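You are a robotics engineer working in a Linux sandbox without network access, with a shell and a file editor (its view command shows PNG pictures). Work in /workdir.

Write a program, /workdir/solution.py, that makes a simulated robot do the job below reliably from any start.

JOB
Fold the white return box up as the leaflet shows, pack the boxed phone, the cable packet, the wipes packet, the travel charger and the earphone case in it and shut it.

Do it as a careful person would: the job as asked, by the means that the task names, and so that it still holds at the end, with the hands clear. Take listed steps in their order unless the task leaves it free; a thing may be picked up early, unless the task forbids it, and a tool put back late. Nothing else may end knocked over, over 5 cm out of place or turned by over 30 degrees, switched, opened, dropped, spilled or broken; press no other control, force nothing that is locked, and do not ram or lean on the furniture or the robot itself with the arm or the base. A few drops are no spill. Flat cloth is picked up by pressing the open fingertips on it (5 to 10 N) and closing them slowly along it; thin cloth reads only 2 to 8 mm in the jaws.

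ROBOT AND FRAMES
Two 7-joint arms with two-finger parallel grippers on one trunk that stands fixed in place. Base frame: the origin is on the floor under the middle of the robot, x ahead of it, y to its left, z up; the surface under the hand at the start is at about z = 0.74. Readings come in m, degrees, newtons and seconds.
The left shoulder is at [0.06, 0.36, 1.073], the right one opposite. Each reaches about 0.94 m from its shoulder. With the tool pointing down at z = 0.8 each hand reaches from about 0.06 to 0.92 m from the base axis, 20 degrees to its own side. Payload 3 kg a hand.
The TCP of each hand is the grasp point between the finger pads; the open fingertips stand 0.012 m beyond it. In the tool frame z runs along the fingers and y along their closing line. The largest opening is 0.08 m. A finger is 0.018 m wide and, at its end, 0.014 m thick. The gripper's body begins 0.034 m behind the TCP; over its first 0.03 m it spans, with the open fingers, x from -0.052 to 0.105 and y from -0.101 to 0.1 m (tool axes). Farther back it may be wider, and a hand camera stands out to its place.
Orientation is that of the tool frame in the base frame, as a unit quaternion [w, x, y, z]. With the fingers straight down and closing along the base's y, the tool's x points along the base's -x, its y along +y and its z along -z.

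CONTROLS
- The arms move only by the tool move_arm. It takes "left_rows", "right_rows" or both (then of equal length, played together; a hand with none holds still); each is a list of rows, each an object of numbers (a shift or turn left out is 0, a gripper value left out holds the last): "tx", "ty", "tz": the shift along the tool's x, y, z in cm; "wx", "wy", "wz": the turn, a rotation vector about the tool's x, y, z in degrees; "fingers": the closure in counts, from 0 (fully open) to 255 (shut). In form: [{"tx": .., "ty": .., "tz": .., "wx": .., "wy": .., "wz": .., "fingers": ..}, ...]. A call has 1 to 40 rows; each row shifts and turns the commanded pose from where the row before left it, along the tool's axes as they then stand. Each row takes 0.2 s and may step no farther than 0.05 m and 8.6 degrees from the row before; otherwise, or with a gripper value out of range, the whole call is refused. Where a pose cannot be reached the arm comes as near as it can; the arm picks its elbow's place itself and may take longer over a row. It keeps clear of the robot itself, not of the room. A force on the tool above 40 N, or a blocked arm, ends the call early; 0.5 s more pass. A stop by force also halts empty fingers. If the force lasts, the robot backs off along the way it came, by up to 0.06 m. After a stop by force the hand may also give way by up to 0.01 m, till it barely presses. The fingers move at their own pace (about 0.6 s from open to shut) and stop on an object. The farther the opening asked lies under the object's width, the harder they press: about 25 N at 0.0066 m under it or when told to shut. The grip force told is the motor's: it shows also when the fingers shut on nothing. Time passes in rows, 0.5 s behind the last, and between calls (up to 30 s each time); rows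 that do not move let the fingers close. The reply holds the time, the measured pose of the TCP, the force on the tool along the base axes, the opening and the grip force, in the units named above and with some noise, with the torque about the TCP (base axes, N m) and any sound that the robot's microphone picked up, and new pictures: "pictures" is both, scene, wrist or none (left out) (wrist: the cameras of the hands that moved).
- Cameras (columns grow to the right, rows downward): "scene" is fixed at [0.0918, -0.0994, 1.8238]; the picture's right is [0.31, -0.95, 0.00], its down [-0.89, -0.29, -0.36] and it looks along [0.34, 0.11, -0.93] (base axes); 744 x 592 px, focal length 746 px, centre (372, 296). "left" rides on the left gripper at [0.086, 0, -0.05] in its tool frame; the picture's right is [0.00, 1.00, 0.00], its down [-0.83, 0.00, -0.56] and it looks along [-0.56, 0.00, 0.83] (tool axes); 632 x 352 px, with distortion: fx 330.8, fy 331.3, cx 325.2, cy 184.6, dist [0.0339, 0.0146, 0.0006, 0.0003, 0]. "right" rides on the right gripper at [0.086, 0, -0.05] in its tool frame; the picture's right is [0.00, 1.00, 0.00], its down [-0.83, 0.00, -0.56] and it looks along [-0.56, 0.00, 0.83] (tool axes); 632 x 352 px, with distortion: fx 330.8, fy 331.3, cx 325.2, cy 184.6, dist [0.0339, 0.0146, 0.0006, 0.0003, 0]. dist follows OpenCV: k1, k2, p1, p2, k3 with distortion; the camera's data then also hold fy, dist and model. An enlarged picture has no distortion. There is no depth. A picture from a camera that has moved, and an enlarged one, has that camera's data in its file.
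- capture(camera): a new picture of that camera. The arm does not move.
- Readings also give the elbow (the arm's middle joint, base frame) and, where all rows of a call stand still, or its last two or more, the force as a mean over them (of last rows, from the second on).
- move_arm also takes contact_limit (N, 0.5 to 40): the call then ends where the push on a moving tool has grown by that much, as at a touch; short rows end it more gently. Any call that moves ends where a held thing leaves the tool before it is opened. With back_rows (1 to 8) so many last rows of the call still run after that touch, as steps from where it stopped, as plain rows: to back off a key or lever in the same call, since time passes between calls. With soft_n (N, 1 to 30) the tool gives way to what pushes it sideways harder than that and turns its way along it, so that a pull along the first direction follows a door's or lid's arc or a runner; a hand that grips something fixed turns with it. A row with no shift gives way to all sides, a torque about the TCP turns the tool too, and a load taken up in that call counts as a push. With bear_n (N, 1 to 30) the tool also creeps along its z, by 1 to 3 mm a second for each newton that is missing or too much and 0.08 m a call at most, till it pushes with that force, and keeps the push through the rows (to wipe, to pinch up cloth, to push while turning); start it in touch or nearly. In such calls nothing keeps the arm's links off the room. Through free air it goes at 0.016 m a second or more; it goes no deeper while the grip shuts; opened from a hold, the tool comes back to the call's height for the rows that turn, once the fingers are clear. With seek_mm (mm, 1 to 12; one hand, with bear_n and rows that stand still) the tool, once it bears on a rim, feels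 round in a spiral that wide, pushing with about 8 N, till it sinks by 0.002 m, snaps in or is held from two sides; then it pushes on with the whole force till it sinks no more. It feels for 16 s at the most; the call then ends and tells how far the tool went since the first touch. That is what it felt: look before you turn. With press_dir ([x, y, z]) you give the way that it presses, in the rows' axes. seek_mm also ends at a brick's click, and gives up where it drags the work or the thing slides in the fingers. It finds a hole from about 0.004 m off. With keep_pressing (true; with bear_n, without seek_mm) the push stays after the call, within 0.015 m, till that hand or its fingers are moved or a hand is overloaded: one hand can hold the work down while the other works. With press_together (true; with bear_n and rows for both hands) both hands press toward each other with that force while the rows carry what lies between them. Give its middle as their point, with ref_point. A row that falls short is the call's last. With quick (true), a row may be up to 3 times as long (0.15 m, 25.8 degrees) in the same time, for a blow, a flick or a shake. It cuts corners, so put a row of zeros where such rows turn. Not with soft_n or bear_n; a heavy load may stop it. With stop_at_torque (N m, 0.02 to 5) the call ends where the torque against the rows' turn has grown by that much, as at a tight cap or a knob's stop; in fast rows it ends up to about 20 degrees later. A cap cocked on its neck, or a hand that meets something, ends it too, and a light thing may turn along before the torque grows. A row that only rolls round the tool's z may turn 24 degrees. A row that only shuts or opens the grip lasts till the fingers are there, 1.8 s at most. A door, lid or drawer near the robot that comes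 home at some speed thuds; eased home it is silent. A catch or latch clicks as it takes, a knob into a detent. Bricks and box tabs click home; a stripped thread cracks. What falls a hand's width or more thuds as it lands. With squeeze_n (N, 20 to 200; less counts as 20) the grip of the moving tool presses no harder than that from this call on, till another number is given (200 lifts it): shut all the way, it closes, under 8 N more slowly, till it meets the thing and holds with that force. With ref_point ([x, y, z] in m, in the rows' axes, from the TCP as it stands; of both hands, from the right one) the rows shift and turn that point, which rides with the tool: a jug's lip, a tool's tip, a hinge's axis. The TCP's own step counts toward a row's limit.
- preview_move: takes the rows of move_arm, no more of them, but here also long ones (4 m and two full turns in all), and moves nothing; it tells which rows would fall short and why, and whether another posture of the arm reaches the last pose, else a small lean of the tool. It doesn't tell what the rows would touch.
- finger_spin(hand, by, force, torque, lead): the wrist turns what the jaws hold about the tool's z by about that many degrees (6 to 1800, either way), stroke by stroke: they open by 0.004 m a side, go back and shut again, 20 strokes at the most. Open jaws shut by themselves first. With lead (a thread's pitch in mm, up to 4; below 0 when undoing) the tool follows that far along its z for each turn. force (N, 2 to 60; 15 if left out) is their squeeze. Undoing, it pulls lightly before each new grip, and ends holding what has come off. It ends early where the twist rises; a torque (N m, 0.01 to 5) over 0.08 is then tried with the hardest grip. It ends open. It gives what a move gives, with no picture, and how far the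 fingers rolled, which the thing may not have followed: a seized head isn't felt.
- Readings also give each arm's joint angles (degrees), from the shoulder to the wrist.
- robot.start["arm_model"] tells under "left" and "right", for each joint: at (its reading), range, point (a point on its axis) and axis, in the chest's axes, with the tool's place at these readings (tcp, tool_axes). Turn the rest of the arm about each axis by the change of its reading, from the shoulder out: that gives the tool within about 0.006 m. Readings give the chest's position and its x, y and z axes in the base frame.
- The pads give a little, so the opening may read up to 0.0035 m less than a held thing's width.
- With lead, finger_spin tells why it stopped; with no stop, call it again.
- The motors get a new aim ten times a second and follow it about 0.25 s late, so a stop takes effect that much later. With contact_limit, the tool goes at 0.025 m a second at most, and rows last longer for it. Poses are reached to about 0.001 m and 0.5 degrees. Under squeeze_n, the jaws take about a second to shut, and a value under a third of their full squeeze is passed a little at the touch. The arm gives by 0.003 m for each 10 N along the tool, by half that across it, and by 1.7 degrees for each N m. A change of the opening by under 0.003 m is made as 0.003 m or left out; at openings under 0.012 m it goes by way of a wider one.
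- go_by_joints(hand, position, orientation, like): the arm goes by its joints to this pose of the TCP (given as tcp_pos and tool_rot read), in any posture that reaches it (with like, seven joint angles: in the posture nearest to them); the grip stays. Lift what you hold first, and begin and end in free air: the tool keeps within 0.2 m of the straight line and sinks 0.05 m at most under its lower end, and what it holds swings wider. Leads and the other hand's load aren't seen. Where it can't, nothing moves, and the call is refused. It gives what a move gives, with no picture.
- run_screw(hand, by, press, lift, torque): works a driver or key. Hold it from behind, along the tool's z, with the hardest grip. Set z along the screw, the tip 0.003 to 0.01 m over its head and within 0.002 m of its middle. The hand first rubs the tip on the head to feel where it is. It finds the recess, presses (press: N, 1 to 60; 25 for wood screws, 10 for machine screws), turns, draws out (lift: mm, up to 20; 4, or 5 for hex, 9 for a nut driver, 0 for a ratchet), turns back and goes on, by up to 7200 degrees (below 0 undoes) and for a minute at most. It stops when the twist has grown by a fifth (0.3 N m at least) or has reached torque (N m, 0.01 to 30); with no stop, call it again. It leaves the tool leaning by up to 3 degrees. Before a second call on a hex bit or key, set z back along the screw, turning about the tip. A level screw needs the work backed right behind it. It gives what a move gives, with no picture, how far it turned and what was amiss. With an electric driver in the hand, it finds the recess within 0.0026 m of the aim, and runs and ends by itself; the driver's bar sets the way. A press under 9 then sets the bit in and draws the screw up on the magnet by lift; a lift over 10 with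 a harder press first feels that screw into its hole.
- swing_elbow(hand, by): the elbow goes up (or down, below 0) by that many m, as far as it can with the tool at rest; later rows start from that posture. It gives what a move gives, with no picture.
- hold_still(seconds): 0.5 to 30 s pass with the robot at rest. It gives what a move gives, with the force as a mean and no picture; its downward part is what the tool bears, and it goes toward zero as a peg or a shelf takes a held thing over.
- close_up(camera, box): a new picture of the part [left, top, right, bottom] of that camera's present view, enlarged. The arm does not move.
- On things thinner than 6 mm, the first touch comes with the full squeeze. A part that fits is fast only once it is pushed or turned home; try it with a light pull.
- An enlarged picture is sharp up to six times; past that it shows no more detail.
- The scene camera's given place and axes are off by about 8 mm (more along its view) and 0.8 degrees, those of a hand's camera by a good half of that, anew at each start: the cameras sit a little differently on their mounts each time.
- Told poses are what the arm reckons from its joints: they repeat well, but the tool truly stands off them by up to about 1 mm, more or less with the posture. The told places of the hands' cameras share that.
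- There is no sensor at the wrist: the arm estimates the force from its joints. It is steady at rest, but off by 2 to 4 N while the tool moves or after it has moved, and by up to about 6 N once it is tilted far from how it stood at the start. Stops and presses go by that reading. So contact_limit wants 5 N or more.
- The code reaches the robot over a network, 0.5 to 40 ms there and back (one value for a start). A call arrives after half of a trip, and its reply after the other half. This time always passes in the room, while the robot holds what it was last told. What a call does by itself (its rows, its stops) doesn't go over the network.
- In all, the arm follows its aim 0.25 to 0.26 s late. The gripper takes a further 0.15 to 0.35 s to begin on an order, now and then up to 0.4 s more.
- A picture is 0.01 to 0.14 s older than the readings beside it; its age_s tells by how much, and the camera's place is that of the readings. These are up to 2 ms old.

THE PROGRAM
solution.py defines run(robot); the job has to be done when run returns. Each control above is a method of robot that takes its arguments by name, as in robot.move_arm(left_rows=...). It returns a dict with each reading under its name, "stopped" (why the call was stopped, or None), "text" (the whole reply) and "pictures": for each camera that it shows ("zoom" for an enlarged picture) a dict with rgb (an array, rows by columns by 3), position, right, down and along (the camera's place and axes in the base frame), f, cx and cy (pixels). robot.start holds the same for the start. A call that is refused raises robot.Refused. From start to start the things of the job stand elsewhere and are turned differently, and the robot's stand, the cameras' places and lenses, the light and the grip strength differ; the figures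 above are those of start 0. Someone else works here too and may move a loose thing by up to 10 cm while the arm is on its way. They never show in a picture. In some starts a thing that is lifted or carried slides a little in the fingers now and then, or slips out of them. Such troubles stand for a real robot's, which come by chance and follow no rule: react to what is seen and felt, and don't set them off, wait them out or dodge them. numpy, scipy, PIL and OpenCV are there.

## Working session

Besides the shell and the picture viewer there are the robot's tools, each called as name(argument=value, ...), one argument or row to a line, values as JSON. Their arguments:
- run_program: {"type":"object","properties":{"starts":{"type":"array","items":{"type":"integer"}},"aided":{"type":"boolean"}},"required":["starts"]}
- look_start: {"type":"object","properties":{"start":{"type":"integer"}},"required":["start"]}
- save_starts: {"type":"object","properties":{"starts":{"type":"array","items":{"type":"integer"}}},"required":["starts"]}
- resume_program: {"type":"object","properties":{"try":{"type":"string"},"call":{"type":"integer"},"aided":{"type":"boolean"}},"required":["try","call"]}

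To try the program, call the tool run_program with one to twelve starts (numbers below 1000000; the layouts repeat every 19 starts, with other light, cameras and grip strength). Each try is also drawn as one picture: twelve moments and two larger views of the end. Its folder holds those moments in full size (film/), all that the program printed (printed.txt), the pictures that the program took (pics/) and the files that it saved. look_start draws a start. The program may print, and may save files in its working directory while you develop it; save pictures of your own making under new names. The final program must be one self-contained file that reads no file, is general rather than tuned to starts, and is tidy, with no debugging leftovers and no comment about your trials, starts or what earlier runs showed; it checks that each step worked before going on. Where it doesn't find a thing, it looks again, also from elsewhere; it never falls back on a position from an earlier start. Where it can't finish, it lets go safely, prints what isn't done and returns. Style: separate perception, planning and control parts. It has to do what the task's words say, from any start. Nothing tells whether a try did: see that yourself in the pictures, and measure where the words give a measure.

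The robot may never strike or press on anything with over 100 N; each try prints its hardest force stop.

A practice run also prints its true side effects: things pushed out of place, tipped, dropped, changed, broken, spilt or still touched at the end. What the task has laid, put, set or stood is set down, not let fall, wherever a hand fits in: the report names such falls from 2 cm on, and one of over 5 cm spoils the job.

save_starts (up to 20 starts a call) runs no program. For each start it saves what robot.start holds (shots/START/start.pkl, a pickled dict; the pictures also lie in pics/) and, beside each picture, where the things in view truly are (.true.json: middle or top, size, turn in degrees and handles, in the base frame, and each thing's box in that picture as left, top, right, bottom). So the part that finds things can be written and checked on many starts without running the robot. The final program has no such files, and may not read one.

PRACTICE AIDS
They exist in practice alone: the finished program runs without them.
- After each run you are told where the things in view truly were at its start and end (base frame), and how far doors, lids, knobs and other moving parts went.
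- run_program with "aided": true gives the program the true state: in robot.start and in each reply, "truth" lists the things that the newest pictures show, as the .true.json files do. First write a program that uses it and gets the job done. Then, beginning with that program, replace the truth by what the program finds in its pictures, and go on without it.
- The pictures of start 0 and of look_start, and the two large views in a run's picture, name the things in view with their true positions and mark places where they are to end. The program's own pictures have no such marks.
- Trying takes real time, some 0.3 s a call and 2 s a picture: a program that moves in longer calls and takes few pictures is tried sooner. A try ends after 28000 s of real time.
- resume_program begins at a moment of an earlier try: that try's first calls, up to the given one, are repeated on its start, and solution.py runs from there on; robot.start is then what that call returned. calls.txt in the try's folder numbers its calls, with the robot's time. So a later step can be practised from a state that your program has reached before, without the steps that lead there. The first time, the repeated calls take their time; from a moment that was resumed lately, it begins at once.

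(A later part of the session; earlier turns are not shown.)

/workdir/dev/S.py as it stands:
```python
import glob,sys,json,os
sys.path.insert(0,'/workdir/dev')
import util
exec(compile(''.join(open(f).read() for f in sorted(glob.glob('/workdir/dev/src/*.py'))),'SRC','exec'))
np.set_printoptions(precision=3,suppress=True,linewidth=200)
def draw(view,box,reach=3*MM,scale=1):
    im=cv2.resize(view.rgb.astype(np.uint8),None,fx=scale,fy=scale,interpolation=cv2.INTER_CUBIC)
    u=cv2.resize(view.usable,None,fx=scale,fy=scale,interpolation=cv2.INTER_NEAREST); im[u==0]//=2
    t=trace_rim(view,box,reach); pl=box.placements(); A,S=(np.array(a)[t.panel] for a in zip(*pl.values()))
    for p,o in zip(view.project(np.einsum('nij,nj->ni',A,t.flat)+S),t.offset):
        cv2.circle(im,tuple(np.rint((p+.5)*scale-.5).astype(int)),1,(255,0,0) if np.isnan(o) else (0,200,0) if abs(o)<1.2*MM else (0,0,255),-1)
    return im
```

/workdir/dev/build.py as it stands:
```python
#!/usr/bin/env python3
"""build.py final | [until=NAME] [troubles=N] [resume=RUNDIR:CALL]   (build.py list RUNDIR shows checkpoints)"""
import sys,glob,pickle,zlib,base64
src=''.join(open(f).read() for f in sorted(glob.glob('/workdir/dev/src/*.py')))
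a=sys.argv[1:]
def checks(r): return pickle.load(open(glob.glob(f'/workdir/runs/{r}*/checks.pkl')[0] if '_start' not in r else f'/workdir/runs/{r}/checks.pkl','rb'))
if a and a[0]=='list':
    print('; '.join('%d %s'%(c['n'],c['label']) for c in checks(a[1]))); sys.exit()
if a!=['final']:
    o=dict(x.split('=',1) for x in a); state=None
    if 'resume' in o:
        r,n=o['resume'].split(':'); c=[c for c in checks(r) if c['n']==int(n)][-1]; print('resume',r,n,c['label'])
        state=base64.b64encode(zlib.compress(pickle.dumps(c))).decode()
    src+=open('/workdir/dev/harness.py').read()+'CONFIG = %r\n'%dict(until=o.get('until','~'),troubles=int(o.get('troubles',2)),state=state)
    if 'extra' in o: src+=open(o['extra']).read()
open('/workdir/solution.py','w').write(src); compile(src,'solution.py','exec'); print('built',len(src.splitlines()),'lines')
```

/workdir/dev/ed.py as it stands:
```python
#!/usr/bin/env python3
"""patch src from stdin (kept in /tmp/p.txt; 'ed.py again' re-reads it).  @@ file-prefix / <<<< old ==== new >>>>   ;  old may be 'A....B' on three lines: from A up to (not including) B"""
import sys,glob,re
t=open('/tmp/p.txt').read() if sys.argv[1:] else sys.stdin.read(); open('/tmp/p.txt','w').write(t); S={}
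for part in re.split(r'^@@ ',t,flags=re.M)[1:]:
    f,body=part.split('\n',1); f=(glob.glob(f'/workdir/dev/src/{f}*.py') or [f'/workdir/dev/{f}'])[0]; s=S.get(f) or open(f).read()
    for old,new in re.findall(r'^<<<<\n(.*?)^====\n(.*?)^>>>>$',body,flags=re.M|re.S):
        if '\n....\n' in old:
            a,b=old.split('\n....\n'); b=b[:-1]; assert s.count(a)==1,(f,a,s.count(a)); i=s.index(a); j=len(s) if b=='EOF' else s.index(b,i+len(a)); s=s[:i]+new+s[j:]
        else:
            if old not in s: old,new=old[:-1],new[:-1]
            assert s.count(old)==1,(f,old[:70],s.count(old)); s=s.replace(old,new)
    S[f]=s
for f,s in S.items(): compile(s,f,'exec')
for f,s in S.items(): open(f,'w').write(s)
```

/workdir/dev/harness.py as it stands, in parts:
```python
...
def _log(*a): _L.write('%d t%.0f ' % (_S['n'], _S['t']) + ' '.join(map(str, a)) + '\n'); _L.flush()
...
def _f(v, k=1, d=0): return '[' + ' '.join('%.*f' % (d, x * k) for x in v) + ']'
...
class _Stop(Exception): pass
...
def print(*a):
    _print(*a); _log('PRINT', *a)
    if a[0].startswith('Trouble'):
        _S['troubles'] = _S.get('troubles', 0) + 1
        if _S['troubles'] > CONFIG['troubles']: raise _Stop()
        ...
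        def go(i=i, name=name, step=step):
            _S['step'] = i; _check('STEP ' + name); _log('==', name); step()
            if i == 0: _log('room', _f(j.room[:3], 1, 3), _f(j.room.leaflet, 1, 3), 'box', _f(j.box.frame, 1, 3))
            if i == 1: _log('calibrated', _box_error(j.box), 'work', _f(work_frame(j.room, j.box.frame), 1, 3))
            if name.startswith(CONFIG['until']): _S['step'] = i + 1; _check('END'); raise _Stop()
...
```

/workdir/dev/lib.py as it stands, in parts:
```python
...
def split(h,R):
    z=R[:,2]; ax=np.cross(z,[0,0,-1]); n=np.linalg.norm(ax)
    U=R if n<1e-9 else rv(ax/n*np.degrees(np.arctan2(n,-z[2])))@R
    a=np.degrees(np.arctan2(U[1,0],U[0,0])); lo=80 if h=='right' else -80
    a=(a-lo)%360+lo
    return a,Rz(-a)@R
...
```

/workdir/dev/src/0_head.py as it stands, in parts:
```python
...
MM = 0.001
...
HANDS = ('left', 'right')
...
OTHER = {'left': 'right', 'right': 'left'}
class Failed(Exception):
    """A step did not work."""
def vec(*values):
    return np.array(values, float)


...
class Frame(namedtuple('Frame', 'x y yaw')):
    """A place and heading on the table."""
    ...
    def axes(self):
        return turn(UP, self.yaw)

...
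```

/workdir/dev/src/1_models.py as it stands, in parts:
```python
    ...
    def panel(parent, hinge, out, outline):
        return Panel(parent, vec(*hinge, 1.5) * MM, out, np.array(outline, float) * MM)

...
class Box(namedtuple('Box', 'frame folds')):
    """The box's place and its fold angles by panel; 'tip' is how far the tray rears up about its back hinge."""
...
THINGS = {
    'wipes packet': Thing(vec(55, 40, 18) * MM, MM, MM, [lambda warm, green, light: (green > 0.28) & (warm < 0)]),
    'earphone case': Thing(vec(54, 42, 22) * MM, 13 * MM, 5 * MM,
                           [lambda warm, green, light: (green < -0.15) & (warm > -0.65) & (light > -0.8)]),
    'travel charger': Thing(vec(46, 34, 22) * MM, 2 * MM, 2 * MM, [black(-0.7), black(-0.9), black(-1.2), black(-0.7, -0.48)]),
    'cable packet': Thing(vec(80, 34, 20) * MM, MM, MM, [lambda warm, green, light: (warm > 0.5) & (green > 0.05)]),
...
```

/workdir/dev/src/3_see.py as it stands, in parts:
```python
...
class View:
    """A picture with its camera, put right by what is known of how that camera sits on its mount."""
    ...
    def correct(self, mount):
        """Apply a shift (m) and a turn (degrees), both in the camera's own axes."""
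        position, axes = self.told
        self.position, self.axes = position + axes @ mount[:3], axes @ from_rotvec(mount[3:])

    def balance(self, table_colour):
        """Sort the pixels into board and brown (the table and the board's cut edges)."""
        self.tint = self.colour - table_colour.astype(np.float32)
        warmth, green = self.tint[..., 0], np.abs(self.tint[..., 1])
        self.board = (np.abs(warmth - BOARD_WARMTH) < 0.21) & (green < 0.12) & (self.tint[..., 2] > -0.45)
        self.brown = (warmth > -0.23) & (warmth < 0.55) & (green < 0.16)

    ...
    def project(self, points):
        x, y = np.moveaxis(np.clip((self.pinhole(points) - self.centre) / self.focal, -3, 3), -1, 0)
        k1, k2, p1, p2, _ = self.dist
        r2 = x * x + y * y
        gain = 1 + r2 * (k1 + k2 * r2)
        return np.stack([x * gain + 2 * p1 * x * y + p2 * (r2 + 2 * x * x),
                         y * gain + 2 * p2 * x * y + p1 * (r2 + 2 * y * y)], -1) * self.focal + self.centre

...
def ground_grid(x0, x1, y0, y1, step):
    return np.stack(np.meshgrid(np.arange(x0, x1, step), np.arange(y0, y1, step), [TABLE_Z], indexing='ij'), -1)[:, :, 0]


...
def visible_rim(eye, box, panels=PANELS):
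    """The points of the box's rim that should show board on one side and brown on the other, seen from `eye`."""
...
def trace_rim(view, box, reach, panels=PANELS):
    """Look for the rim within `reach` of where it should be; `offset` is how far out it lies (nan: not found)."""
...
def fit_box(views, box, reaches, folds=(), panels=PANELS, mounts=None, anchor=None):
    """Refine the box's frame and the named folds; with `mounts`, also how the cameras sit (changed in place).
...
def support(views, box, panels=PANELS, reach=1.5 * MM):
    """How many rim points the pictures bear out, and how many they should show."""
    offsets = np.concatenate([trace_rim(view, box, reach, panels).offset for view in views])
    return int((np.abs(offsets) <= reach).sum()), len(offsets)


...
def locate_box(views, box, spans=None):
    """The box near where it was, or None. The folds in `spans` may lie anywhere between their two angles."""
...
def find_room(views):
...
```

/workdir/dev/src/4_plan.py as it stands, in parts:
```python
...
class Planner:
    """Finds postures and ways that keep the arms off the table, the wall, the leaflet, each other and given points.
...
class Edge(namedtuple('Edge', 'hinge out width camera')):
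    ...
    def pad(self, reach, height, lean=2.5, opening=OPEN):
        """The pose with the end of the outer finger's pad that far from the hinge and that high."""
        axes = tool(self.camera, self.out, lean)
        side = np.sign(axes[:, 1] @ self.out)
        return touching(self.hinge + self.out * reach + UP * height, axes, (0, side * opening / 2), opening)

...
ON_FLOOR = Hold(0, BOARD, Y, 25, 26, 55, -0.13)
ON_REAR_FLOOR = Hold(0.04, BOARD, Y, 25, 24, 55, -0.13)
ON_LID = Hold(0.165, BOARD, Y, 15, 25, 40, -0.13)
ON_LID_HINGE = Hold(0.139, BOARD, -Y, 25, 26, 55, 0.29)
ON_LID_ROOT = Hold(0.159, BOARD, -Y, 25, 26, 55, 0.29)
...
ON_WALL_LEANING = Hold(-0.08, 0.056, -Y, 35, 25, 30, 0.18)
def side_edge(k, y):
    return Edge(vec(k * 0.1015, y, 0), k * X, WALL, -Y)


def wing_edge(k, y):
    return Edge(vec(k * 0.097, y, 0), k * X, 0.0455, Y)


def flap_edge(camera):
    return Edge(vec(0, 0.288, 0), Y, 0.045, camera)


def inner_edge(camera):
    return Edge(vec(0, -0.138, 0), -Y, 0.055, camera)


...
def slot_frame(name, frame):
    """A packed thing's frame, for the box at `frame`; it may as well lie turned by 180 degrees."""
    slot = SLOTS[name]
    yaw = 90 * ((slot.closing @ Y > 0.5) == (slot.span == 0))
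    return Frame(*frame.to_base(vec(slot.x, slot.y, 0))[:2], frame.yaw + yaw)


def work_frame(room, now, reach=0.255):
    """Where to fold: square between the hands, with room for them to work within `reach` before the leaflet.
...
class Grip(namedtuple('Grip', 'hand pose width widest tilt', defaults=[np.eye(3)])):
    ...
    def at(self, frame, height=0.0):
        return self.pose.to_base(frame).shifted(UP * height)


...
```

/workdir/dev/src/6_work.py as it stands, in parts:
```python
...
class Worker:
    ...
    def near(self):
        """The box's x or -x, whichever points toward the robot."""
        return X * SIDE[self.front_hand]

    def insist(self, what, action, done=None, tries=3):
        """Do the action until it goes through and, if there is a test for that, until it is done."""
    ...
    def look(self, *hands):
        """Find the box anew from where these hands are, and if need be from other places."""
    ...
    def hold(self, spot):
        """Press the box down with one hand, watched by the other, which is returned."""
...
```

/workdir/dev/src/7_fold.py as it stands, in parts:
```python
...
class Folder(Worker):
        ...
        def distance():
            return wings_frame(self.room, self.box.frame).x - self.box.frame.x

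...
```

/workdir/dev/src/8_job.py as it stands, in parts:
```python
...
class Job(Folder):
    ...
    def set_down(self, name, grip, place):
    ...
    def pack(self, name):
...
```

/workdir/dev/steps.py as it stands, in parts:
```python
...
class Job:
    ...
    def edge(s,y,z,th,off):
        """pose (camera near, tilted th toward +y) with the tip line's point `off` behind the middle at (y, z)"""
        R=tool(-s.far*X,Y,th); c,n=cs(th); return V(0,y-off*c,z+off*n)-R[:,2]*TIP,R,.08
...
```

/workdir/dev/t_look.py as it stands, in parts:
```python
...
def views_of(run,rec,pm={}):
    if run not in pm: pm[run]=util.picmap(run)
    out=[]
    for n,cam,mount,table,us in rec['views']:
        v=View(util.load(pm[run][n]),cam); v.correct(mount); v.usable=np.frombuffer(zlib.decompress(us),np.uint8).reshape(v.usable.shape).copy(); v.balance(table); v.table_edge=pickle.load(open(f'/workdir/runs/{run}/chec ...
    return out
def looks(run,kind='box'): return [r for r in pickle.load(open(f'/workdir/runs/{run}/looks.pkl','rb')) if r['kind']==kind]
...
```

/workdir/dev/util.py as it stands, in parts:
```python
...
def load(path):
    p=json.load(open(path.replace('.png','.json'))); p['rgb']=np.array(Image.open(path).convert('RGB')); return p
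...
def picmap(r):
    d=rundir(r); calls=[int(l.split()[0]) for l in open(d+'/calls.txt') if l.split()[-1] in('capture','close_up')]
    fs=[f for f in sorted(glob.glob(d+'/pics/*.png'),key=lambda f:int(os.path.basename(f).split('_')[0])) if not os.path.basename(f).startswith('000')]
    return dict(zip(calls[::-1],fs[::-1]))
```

View /workdir/pics/s.png

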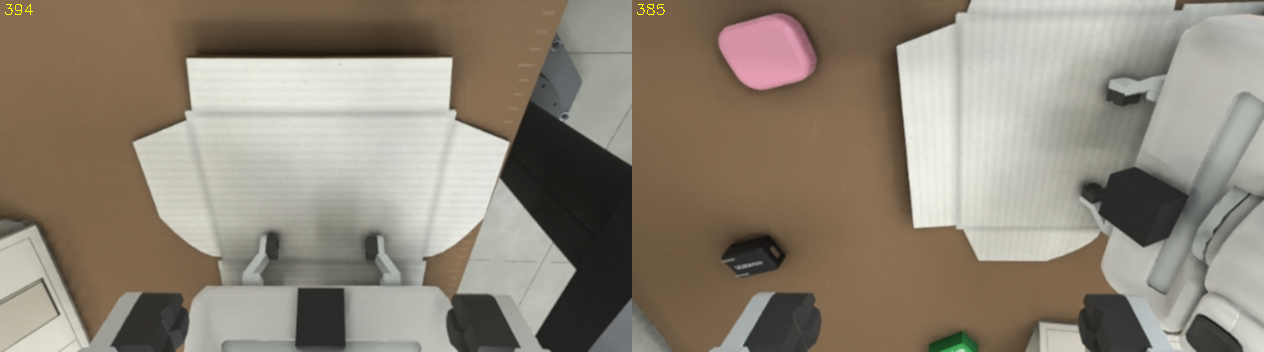

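```bash
cd /workdir/dev; cat > /tmp/e.py <<'E'
import sys; sys.path.insert(0,'/workdir/dev')
from t_look import *
for run in sys.argv[1:]:
    c=pickle.load(open(f'/workdir/runs/{run}/checks.pkl','rb'))[-1]; near=c['room'][0]; out=[]
    for rec in looks(run)[:14]:
        for v in views_of(run,rec):
            g=ground_grid(near-.03,near+.03,-.6,.45,.001); px=v.project(g)
            us=v.at(v.usable,px).all(0); b=v.at(v.brown,px)>0
            ok=us&b[-12:].all(0)&~b[:8].any(0)&((g-v.position)@v.axes[:,2]>.05).all(0)
            if ok.sum()>60: out.append(np.median(b[:,ok].argmax(0))-30)
    print(run,'%.3f'%near,np.round(out))
E
python3 /tmp/e.py $(cd ../runs; ls -d 065_* 054_start17 054_start5)
```

```text
054_start17 0.382 [2. 1. 2. 1. 1. 1. 1. 1. 1.]
054_start5 0.434 [2. 2. 2. 2.]
065_start0 0.286 [0. 0. 0.]
065_start1 0.374 [11. 12. 11. 11. 11. 12.]
065_start10 0.390 [-4. -5. -4. -4. -5. -5. -4. -4. -4. -4. -4. -5.]
065_start11 0.438 [-3. -2. -2. -3.]
065_start12 0.282 []
065_start13 0.330 [6. 6. 6.]
065_start14 0.274 [12. 10. 13. 10. 10.  9. 12. 10. 11. 11. 11. 11. 11. 11. 10. 11.]
065_start15 0.338 []
065_start16 0.386 [ 1.  1.  0. -1. -1. -1.  0. -1. -1. -1.]
065_start18 0.430 [6. 7. 7. 7.]
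065_start4 0.338 [-3.]
065_start8 0.290 [-5.]
```

```bash
cd /workdir/dev; cat > /tmp/e.py <<'E'
import sys; sys.path.insert(0,'/workdir/dev')
from t_look import *
for run in sys.argv[1:]:
    c=pickle.load(open(f'/workdir/runs/{run}/checks.pkl','rb'))[-1]; pm=util.picmap(run); V=[]
    for l in open(f'/workdir/runs/{run}/moves.txt'):
        w=l.split()
        if w[2]=='capture' and (w[3].startswith('survey') or 'calibrate' in w[3]):
            p=pm[int(w[0])]; cam='left' if 'left' in str(p) else 'right'
            v=View(util.load(p),cam,.08); v.correct(c['mounts'][cam]); v.balance(c['table'][cam]); v.sv=w[3].startswith('survey'); V.append(v)
    r=find_room([v for v in V if v.sv]); r2=find_room(V)
    print(run,len(V),np.round(c['room'][:3],3),np.round(c['room'][3],3),'|',np.round(r[:3],3),np.round(r.leaflet,3),'|',np.round(r2[:3],3),np.round(r2.leaflet,3))
E
python3 /tmp/e.py $(cd ../runs; ls -d 065_* 054_start17 054_start5)
```

```text
054_start17 14 [ 0.382 -0.634  0.478] [ 0.77  -0.154 -5.   ] | [ 0.386 -0.634  0.478] [ 0.774 -0.15  -4.   ] | [ 0.386 -0.634  0.478] [ 0.774 -0.146 -5.   ]
054_start5 14 [ 0.434 -0.582  0.526] [ 0.918 -0.062  1.   ] | [ 0.434 -0.582  0.526] [ 0.922 -0.062  1.   ] | [ 0.434 -0.582  0.526] [ 0.922 -0.062  1.   ]
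065_start0 14 [ 0.286 -0.586  0.522] [0.662 0.046 0.   ] | [ 0.286 -0.586  0.526] [0.662 0.046 0.   ] | [ 0.286 -0.586  0.526] [0.662 0.046 0.   ]
065_start1 14 [ 0.374 -0.682  0.434] [  0.786  -0.114 -10.   ] | [ 0.386 -0.682  0.426] [ 0.794 -0.114 -9.   ] | [ 0.386 -0.682  0.426] [ 0.794 -0.114 -9.   ]
065_start10 14 [ 0.39  -0.586  0.526] [0.862 0.014 1.   ] | [ 0.386 -0.582  0.526] [0.858 0.018 1.   ] | [ 0.386 -0.582  0.526] [0.858 0.018 1.   ]
065_start11 14 [ 0.438 -0.686  0.422] [ 0.882 -0.178 -3.   ] | [ 0.438 -0.686  0.426] [ 0.882 -0.174 -3.   ] | [ 0.434 -0.686  0.426] [ 0.882 -0.174 -3.   ]
065_start12 13 [ 0.282 -0.73   0.378] [ 0.746 -0.142 -8.   ] | [ 0.286 -0.73   0.378] [ 0.746 -0.146 -8.   ] | [ 0.286 -0.73   0.378] [ 0.746 -0.146 -8.   ]
065_start13 14 [ 0.33  -0.682  0.426] [ 0.758 -0.034 -7.   ] | [ 0.338 -0.682  0.426] [ 0.766 -0.03  -7.   ] | [ 0.336 -0.682  0.426] [ 0.764 -0.034 -6.   ]
065_start14 14 [ 0.274 -0.63   0.482] [ 0.718 -0.05  -5.   ] | [ 0.286 -0.634  0.478] [ 0.73 -0.05 -4.  ] | [ 0.286 -0.634  0.478] [ 0.73  -0.046 -4.   ]
065_start15 14 [ 0.338 -0.582  0.526] [ 0.742  0.018 -8.   ] | [ 0.334 -0.582  0.53 ] [ 0.738  0.014 -7.   ] | [ 0.334 -0.582  0.53 ] [ 0.738  0.018 -8.   ]
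065_start16 14 [ 0.386 -0.634  0.474] [ 0.838 -0.03  -8.   ] | [ 0.386 -0.634  0.478] [ 0.838 -0.026 -8.   ] | [ 0.386 -0.634  0.478] [ 0.838 -0.026 -8.   ]
065_start18 14 [ 0.43  -0.634  0.474] [ 0.89 -0.13  0.  ] | [ 0.438 -0.634  0.478] [ 0.898 -0.13   1.   ] | [ 0.434 -0.634  0.478] [ 0.898 -0.13   1.   ]
065_start4 14 [ 0.338 -0.634  0.474] [ 0.75   0.054 -6.   ] | [ 0.334 -0.634  0.474] [ 0.75   0.054 -6.   ] | [ 0.334 -0.634  0.474] [ 0.75  0.05 -6.  ]
065_start8 14 [ 0.29  -0.582  0.526] [ 0.778 -0.066 -1.   ] | [ 0.286 -0.582  0.53 ] [ 0.774 -0.066 -1.   ] | [ 0.286 -0.582  0.53 ] [ 0.774 -0.062 -1.   ]
```

```bash
cd /workdir/dev; grep -h "NOT FOUND" ../runs/065_*/log.txt; cat > /tmp/e.py <<'E'
import sys; sys.path.insert(0,'/workdir/dev')
from t_look import *
import glob
for run in sys.argv[1:]:
    ns={int(l.split()[0]) for l in open(f'/workdir/runs/{run}/moves.txt') if 'capture' in l and '>put>view' in l}
    o=[]
    for rec in looks(run):
        if rec['n'] in ns:
            b=Box(Frame(*rec['box'][0]),rec['box'][1]); V=views_of(run,rec)
            g=fit_box(V,b,(8*MM,3*MM),[n for n in b.folds if n!='top'],anchor=b.frame)
            o.append('%d%s %s'%(rec['n'],'' if rec['found'] else '!',' '.join('%d/%d'%support([v],g) for v in V)))
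    print(run,' | '.join(o))
E
python3 /tmp/e.py $(cd ../runs; ls -d 065_start{8,10,11,12,13,15,16,1,18})
```

```text
568 t874 look pack>move_thing>put NOT FOUND
586 t898 look pack>move_thing>put NOT FOUND
604 t922 look pack>move_thing>put NOT FOUND
161 t214 look fold_ears>hold>inspect>look NOT FOUND
174 t236 look fold_ears>hold>inspect>look NOT FOUND
176 t239 look fold_ears>hold>inspect>look NOT FOUND
178 t244 look fold_ears>hold>inspect>look NOT FOUND
534 t808 look pack>move_thing>put NOT FOUND
065_start1 471 40/50 76/78 | 507 48/70 95/101 | 544 88/101 39/52 | 566 25/38 210/256 | 583 0/6 170/201
065_start10 496 127/147 22/33 | 514 131/174 89/96 | 533 150/163 31/45 | 554 43/47 217/274 | 570 2/10 165/215
065_start11 456 120/148 28/51 | 473 121/170 94/98 | 495 124/162 39/54 | 517 40/45 208/314 | 533 9/25 178/258
065_start12 477 32/37 39/55 | 511 49/55 81/98 | 532 87/98 32/45 | 553 33/39 89/183 | 568! 2/12 51/145 | 586! 2/12 53/144 | 604! 2/12 53/146
065_start13 408 63/82 27/38 | 427 51/73 100/107 | 448 87/114 36/48 | 471 25/35 172/191 | 491 2/9 128/156
065_start15 436 51/80 24/33 | 453 41/41 86/90 | 488 86/91 38/54 | 509 38/47 155/167 | 526 2/10 119/132
065_start16 496 129/144 25/39 | 513 135/166 93/96 | 533 149/163 34/54 | 557 45/49 218/276 | 573 4/5 180/215
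065_start18 457 127/171 23/37 | 474 138/198 93/97 | 507 147/179 36/56 | 543 42/48 254/315 | 561 4/10 213/257
065_start8 446 2/41 72/73 | 477 47/70 90/108 | 497 89/106 37/54 | 518 44/53 79/217 | 534! 7/19 63/179 | 552 8/11 58/174
```

```bash
cd /workdir/dev; cat > t_rim.py <<'E'
#!/usr/bin/env python3
"""t_rim.py RUN:CALL ... draw found (green) and missed (red) rim points"""
from t_look import *
from PIL import Image
ims=[]
for a in sys.argv[1:]:
    run,n=a.split(':'); rec=[r for r in looks(run) if r['n']==int(n)][-1]
    b=Box(Frame(*(rec['found'] or rec['box'])[0]),(rec['found'] or rec['box'])[1]); V=views_of(run,rec)
    for v in V:
        im=(v.rgb*(0.6+0.4*v.usable[...,None])).astype(np.uint8).copy(); rim=visible_rim(v.position,b); px=v.project(rim.place); px=px[v.at(v.usable,px)>0]
        t=trace_rim(v,b,1.5*MM)
        for p,o in zip(px,t.offset): cv2.circle(im,tuple(int(x) for x in p),1,(0,255,0) if abs(o)<=.0015 else (255,0,0),-1)
        ims.append(im)
if len(ims)%2: ims.append(ims[0]*0)
Image.fromarray(np.vstack([np.hstack(ims[i:i+2]) for i in range(0,len(ims),2)])).save('/workdir/pics/s.png')
E
python3 t_rim.py 065_start12:568 065_start8:534 065_start14:161; grep -n "NOT FOUND" ../runs/065_start1[45]/log.txt | head -3
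```

```text
../runs/065_start15/log.txt:20:161 t214 look fold_ears>hold>inspect>look NOT FOUNDTraceback (most recent call last):
  File "/workdir/dev/t_rim.py", line 7, in <module>
    run,n=a.split(':'); rec=[r for r in looks(run) if r['n']==int(n)][-1]
                            ~~~~~~~~~~~~~~~~~~~~~~~~~~~~~~~~~~~~~~~~~^^^^
IndexError: list index out of range
```

```bash
cd /workdir/dev; python3 t_rim.py 065_start12:568 065_start8:534 065_start15:161
```

```text
(no output)
```

View /workdir/pics/s.png

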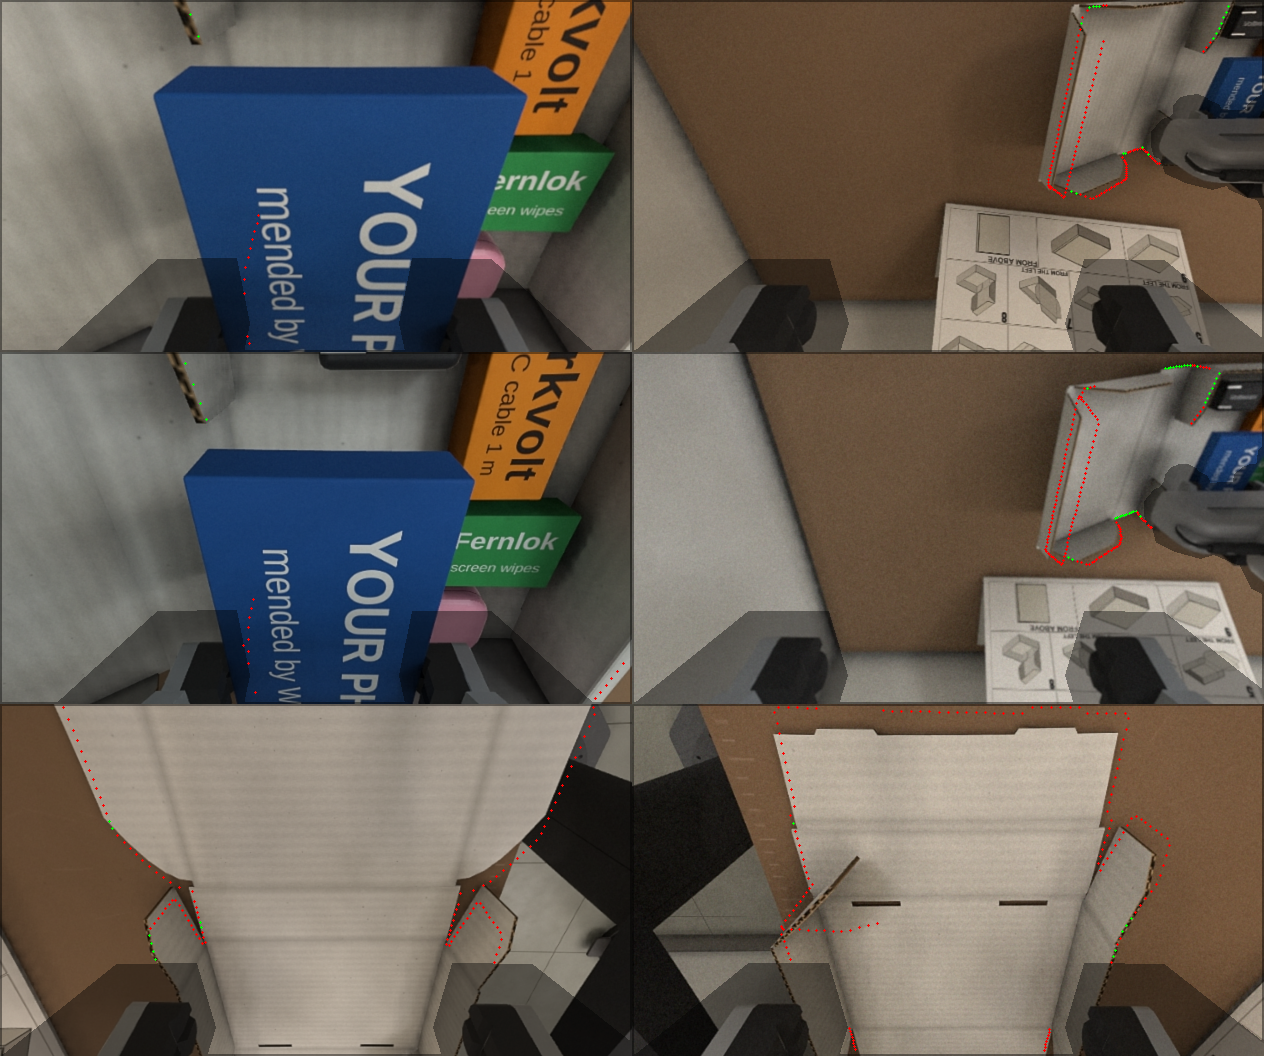

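```bash
cd /workdir/dev; python3 ed.py <<'END'
@@ 3
<<<<
        if found > max(7, share * due):
====
        if found > max(12, share * due):
>>>>
@@ 4
<<<<
    """Where to fold the lid's wings: farther out, if the near one would be too close to the robot for the arm."""
....
def frames_between
====
    """Where to fold the lid's wings: farther out, if the near one would be at the table's edge or too near for the arm."""
    frame = work_frame(room, now)
    return frame._replace(x=max(frame.x, min(work_frame(room, now, 0.212).x, max(0.47, room.near + 0.17))))


>>>>
<<<<
        angles = list(np.degrees(vec(0, 4, 8, 13, 18) * MM / self.width))
====
        angles = list(np.degrees(vec(0, 0, 1, 2, 3.5, 5, 7, 9, 11, 13, 15.5, 18) * MM / self.width))
>>>>
@@ 6
<<<<
        self.room = self.planner = self.box = self.held = None
====
        self.overview = self.room = self.planner = self.box = self.held = None
>>>>
@@ 7
<<<<
    def fold_until(self, name, angle, spot, action, expected):
....
            hand = self.hold(spot)
====
    def fold_until(self, name, angle, spot, action, expected, first=None):
        """Work on a panel, with the box held down at a spot, until it rests at this angle or beyond.

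        Before each try, `first` sees to it that the fingers can get at the panel.
        """
        def attempt():
            if first:
                first()
>>>>
<<<<
    def lift(self, name, edge, spot, angle=9):
====
    def lift(self, name, edge, spot, angle=13):
>>>>
<<<<
            self.go(hand, [edge.pad(edge.width + d * MM, table - z * MM) for d, z in ((3, 1), (1, 1.5), (-1, 2))]
....
            for _ in range(4):
====
            self.go(hand, [edge.pad(edge.width + 2 * MM, table), edge.pad(edge.width - depth, table - 2.5 * MM)], step=MM)
>>>>
<<<<
                self.go(hand, [edge.pad(edge.width - depth, table - 2.5 * MM)])
====
                self.go(hand, [edge.pad(edge.width - depth, table - 2.5 * MM)], step=MM)
>>>>
<<<<
    def bend(self, name, edge, spot, top, angle):
====
    def bend(self, name, edge, spot, top, angle, lift):
>>>>
<<<<
        self.fold_until(name, angle, spot, action, {name: angle + 4})

    def fold_sides(self):
....
    def fold_ears
====
        self.fold_until(name, angle, spot, action, {name: angle + 4}, lift)

    def fold_sides(self):
        sides = int(self.near[0]), -int(self.near[0])
        lifts = {k: partial(self.lift, ('side', k), side_edge(k, -0.065), ON_FLOOR) for k in sides}
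        lifts[sides[0]]()
        for k in sides[::-1]:
            self.bend(('side', k), side_edge(k, 0.02), ON_LID, 160, 84, partial(lifts[k], 13 if k == sides[1] else 6))

>>>>
<<<<
        self.lift('inner', inner_edge(self.near), ON_REAR_FLOOR)
        self.fold_until('front', 30, ON_REAR_FLOOR, action, {'front': 45, 'inner': 28})
====
        self.fold_until('front', 30, ON_REAR_FLOOR, action, {'front': 45, 'inner': 28},
                        partial(self.lift, 'inner', inner_edge(self.near), ON_REAR_FLOOR, 9))
>>>>
<<<<
        self.lift('flap', flap_edge(self.near), ON_LID_HINGE, 15)
        self.fold_until('back', 12, ON_WALL_LEANING, action, {'back': 21, 'lid': 10})
====
        self.fold_until('back', 12, ON_WALL_LEANING, action, {'back': 21, 'lid': 10},
                        partial(self.lift, 'flap', flap_edge(self.near), ON_LID_HINGE, 14))
>>>>
<<<<
        self.insist('pushing the box out', action, lambda: self.box.frame.x > 0.47 or distance() < 0.01)
====
        self.insist('pushing the box out', action,
                    lambda: self.box.frame.x > max(0.47, self.room.near + 0.158) or distance() < 0.01)
>>>>
<<<<
            self.lift(('wing', k), wing_edge(k, 0.226), ON_LID_ROOT)
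....
    def crease_lid
====
            self.bend(('wing', k), wing_edge(k, 0.253), ON_LID_ROOT, 152, 81,
                      partial(self.lift, ('wing', k), wing_edge(k, 0.226), ON_LID_ROOT))
        self.bend('flap', flap_edge(Y), ON_LID_ROOT, 108, 54, partial(self.lift, 'flap', flap_edge(Y), ON_LID_ROOT, 9))

>>>>
@@ 0
<<<<
from collections import namedtuple
====
from collections import namedtuple
from functools import partial
>>>>
@@ 8
<<<<
    def survey(self):
====
    def find_room(self, views):
        for view in views:
            view.correct(self.eyes.mounts[view.camera])
        self.overview, self.room = views, find_room(views)
        self.planner, self.eyes.table_edge = Planner(self.room), self.room.near

    def survey(self):
>>>>
<<<<
                    self.room = find_room(views)
....
        raise Failed('the flat box is not in sight')
====
                    return self.find_room(views)
>>>>
<<<<
        self.box = box

    def search
====
        self.box = box
        self.find_room(self.overview + views)

    def search
>>>>
<<<<
        start, target = self.arms.aims[hand], transfer.target
====
        start, source, target = self.arms.aims[hand], self.things[name], transfer.target
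>>>>
<<<<
                found = locate_box([self.eyes.view(eye) for eye in HANDS], self.box)
....
                x, y, yaw = slot_frame(name, self.box.frame)
                target
====
                self.look(OTHER[hand], hand)
>>>>
<<<<
                self.set_down(name, grip, self.things[name])
====
                self.set_down(name, grip, source)
>>>>
<<<<
                *(('pack the ' + name, lambda name=name: self.pack(name)) for name in THINGS),
====
                *(('pack the ' + name, partial(self.pack, name)) for name in THINGS),
>>>>
<<<<
    except Failed as failure:
        print('Stopped
====
    except Exception as failure:
        print('Stopped
>>>>
@@ harness.py
<<<<
class _Stop(Exception): pass
====
class _Stop(BaseException): pass
>>>>
<<<<
_log('==', name); step()
====
_log('==', name)
            try: step()
            except Failed: raise
            except Exception: _log(traceback.format_exc()); raise
>>>>
<<<<
            if i == 1: _log('calibrated', 
====
            if i == 1: _log('calibrated', _f(j.room[:3], 1, 3), 
>>>>
END
sed -n '/def fold_until/,/def fold_ears/p' src/7_fold.py; sed -n '/    def put/,/    def set_down/p' src/8_job.py
```

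```text
    def fold_until(self, name, angle, spot, action, expected, first=None):
        """Work on a panel, with the box held down at a spot, until it rests at this angle or beyond.

        Before each try, `first` sees to it that the fingers can get at the panel.
        """
        def attempt():
            if first:
                first()
            hand = self.hold(spot)
            if not done():
                self.expected = expected
                action(hand)
                self.watch(hand)
                self.look(hand)

        def done():
            return self.box.fold(name) >= angle

        self.insist('folding the %s' % (name if isinstance(name, str) else name[0]), attempt, done, 5)

    def lift(self, name, edge, spot, angle=13):
        """Raise a flat panel off the table by pressing a finger's pad against its edge."""
        def pad_end(hand):
            pose = self.here(hand)
            point = pose.position + pose.axes @ vec(0, np.sign(pose.axes[:, 1] @ edge.out) * OPEN / 2, TIP)
            return (point - edge.hinge) @ edge.out - edge.width, point[2]

        def action(hand):
            way_in = [edge.pad(edge.width + 7 * MM, z * MM) for z in (50, 20, 8, 3, 0, -1.5)]
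            self.approach(hand, way_in + edge.lift(0, 0, 0, 52))
            self.go(hand, way_in[:2])
            self.go(hand, way_in[2:])
            table, before, depth = pad_end(hand)[1], self.felt(hand) @ edge.out, 2.5 * MM
            self.go(hand, [edge.pad(edge.width + 2 * MM, table), edge.pad(edge.width - depth, table - 2.5 * MM)], step=MM)
            for _ in range(4):
                slack, force = pad_end(hand)[0], self.felt(hand) @ edge.out - before
                squeeze = slack + depth
                more = (17.5 - force) / np.clip(force / max(squeeze, 0.5 * MM), 1800, 7000)
                if force > 11:
                    break
                depth += min(more, 3 * MM)
                self.go(hand, [edge.pad(edge.width - depth, table - 2.5 * MM)], step=MM)
            arc = edge.lift(np.clip(slack, -5 * MM, 4 * MM), np.clip(squeeze + more, 2 * MM, 11 * MM), table, 52)
            self.go(hand, arc + [edge.pad(edge.width + 7 * MM, edge.width / 2 + 0.03, 0)])

        self.fold_until(name, angle, spot, action, {name: 20})

    def bend(self, name, edge, spot, top, angle, lift):
        """Push a raised panel over to `top` from outside, so that it springs back to `angle` or beyond."""
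        def action(hand):
            start = np.clip(self.box.fold(name), 8, 70) + 2
            first = edge.bend(start).shifted(edge.out * 7 * MM)
            arc = [edge.bend(a) for a in (*np.linspace(start, top - 20, 10), *np.linspace(top - 15, top, 6))]
            self.approach(hand, [first] + arc)
            self.go(hand, [first])
            self.go(hand, arc)
            self.arms.wait(CREASE_TIME)
            self.go(hand, [edge.bend(a) for a in np.linspace(top, 55, 5)] + [edge.bend(55).shifted(UP * 0.04)])
            self.box = self.box.folded({ear: -15 for ear in family(name) - {name}})

        self.fold_until(name, angle, spot, action, {name: angle + 4}, lift)

    def fold_sides(self):
        sides = int(self.near[0]), -int(self.near[0])
        lifts = {k: partial(self.lift, ('side', k), side_edge(k, -0.065), ON_FLOOR) for k in sides}
        lifts[sides[0]]()
        for k in sides[::-1]:
            self.bend(('side', k), side_edge(k, 0.02), ON_LID, 160, 84, partial(lifts[k], 13 if k == sides[1] else 6))

    def fold_ears(self, end, spot):
    def put(self, name, transfer, path):
        """Carry the held thing along a path and set it down; if that fails, set it back where it was."""
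        grip, hand = transfer.grip, transfer.grip.hand
        start, source, target = self.arms.aims[hand], self.things[name], transfer.target
        try:
            self.arms.move({hand: [start.at_height(path[0].position[2]), *path[1:]]})
            if transfer.floor:
                self.look(OTHER[hand], hand)
                x, y, yaw = slot_frame(name, self.box.frame)
                target = Frame(x, y, target.yaw + wrap(yaw - target.yaw, 180))
            self.set_down(name, grip, target)
        except Failed:
            if self.holds(grip):
                self.arms.move({hand: carry_path([self.arms.aims[hand], start], grip, THINGS[name], self.obstacles(name))})
                self.set_down(name, grip, source)
            else:
                self.find_fallen(hand, name)
            raise
        self.arms.move({hand: [self.arms.aims[hand].shifted(UP * HOVER), STILL.opened(OPEN)]})
        self.sight(hand, name)

    def set_down(self, name, grip, place):
```

```bash
cd /workdir/dev; python3 ed.py <<'END'
@@ 7
<<<<
        sides = int(self.near[0]), -int(self.near[0])
....
    def fold_ears
====
        near = int(self.near[0])
        for k in (near, -near):
            self.lift(('side', k), side_edge(k, -0.065), ON_FLOOR)
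        for k in (-near, near):
            self.bend(('side', k), side_edge(k, 0.02), ON_LID, 160, 84,
                      partial(self.lift, ('side', k), side_edge(k, -0.065), ON_FLOOR, 9))

>>>>
<<<<
        self.bend('flap', flap_edge(Y), ON_LID_ROOT, 108, 54, partial(self.lift, 'flap', flap_edge(Y), ON_LID_ROOT, 9))
====
        self.bend('flap', flap_edge(Y), ON_LID_ROOT, 108, 54,
                  partial(self.lift, 'flap', flap_edge(self.near), ON_LID_ROOT, 9))
>>>>
@@ 8
<<<<
    def find_room(self, views):
====
    def learn_room(self, views):
>>>>
<<<<
                    return self.find_room(views)
====
                    return self.learn_room(views)
>>>>
<<<<
        self.find_room(self.overview + views)
====
        self.learn_room(self.overview + views)
>>>>
END
cat all.sh; sed -n '60,200p' fake.py | grep -n "survey\|calibrate\|find_room\|View\|\.view" ; (timeout 500 python3 fake.py 4 15 > /tmp/f1.txt 2>&1 & timeout 500 python3 fake.py 17 0 > /tmp/f2.txt 2>&1; wait); cut -c1-200 /tmp/f1.txt /tmp/f2.txt
```

```text
#!/bin/bash
export OMP_NUM_THREADS=1 OPENBLAS_NUM_THREADS=1; cd /workdir/dev
python3 fake.py 0 2 3 4 5 6 7 8 9 > /tmp/fa.txt 2>&1 & python3 fake.py 1 10 11 12 13 14 15 16 17 18 > /tmp/fb.txt 2>&1; wait
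cat /tmp/fa.txt /tmp/fb.txt | sed 's/np.float64//g; s/array//g; s/  */ /g' | grep -v " park " | cut -c1-150
38:    Eyes.view=lambda s,h:s.arms.picture(h); Eyes.learn_colours=lambda s,v:None
39:    Eyes.find_blank=lambda s,v:Box(Frame(*B['centre'][:2],B['yaw']),{}); Eyes.calibrate=lambda s,v,b:(print('   cal views',len(v)) if len(v)<9 else 0,b)[1]
40:    G.find_room=lambda v:f.room
42:    class NoView:
44:    Eyes.view=lambda s,h:(s.arms.picture(h),NoView())[1]
START 4 [ 0.322 -0.66   0.448] [ 0.72  0.08 -6.  ] box [ 0.53 -0.01] -171.0 work [   0.456    0.035 -180.   ]
Traceback (most recent call last):
  File "/workdir/dev/fake.py", line 138, in <module>
    for a in sys.argv[1:]: dry(int(a))
                           ~~~^^^^^^^^
  File "/workdir/dev/fake.py", line 131, in dry
    t=time.time(); step()
                   ~~~~^^
  File "SRC", line 1963, in survey
  File "SRC", line 1949, in learn_room
AttributeError: 'NoView' object has no attribute 'correct'
START 17 [ 0.386 -0.634  0.478] [ 0.77 -0.15 -5.  ] box [0.54 0.  ] -176.0 work [   0.52     0.035 -180.   ]
Traceback (most recent call last):
  File "/workdir/dev/fake.py", line 138, in <module>
    for a in sys.argv[1:]: dry(int(a))
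                           ~~~^^^^^^^^
  File "/workdir/dev/fake.py", line 131, in dry
    t=time.time(); step()
                   ~~~~^^
  File "SRC", line 1963, in survey
  File "SRC", line 1949, in learn_room
AttributeError: 'NoView' object has no attribute 'correct'
```

```bash
cd /workdir/dev; sed -i 's/^    class NoView:/    class NoView:\n        camera="left"\n        def correct(s,m): pass/' fake.py; (timeout 500 python3 fake.py 4 15 > /tmp/f1.txt 2>&1 & timeout 500 python3 fake.py 17 0 > /tmp/f2.txt 2>&1; wait); cat /tmp/f1.txt /tmp/f2.txt | sed 's/np.float64//g; s/array//g; s/  */ /g' | cut -c1-170
```

```text
START 4 [ 0.322 -0.66 0.448] [ 0.72 0.08 -6. ] box [ 0.53 -0.01] -171.0 work [ 0.456 0.035 -180. ]
 park earphone case right [ 0.42 -0.36 107. ] -> [ 0.43 -0.41 107. ] lean 0
 park cable packet left [ 0.67 0.23 157. ] -> [ 0.64 0.31 157. ] lean 0
 park boxed phone left [ 0.47 0.27 -12. ] -> [0.47 0.31 0. ] lean 0
 end t=839 calls=581 pics=106 cpu=22
START 15 [ 0.334 -0.63 0.478] [ 0.74 0.04 -11. ] box [ 0.5 -0.05] 148.0 work [ 0.468 0.035 180. ]
 park boxed phone left [ 0.42 0.32 82. ] -> [ 0.42 0.34 90. ] lean 0
 end t=812 calls=552 pics=102 cpu=17
START 17 [ 0.386 -0.634 0.478] [ 0.77 -0.15 -5. ] box [0.54 0. ] -176.0 work [ 0.52 0.035 -180. ]
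 park boxed phone left [0.68 0.25 8. ] -> [0.66 0.31 0. ] lean 0
 park wipes packet right [ 0.83 -0.43 16. ] -> [ 0.66 -0.43 16. ] lean 0
 end t=810 calls=559 pics=104 cpu=18
START 0 [ 0.286 -0.586 0.522] [0.66 0.05 0. ] box [0.46 0.03] 163.0 work [ 0.42 0.035 180. ]
 park wipes packet right [ 0.6 -0.19 23. ] -> [ 0.66 -0.29 23. ] lean 0
 52 place_blank>shift_blank>make_room>park><genexpr>>move_thing>put {'right leaflet': -0.001}
 park cable packet left [ 0.34 0.26 105. ] -> [ 0.54 0.32 90. ] lean 30
 tight -9 left place_blank>shift_blank>travel ('q4', 15, 17, -10)
 95 place_blank>shift_blank>slide {'left play': 2.584}
 96 place_blank>shift_blank>inspect>watch>visit>travel>swing {'left play': 2.584}
 97 place_blank>shift_blank>inspect>watch>visit>travel>swing {'left play': 2.584}
 slow lay the flat box between the hands 50
 tight -5 left fold_ears>action>approach>travel ('q4', 0, 23, -62)
 park earphone case right [ 0.35 -0.42 111. ] -> [ 0.42 -0.38 180. ] lean 30
 slow pack the earphone case 72
 end t=850 calls=588 pics=106 cpu=135
```

```bash
cd /workdir/dev; python3 build.py troubles=12
```

```text
built 2399 lines
```

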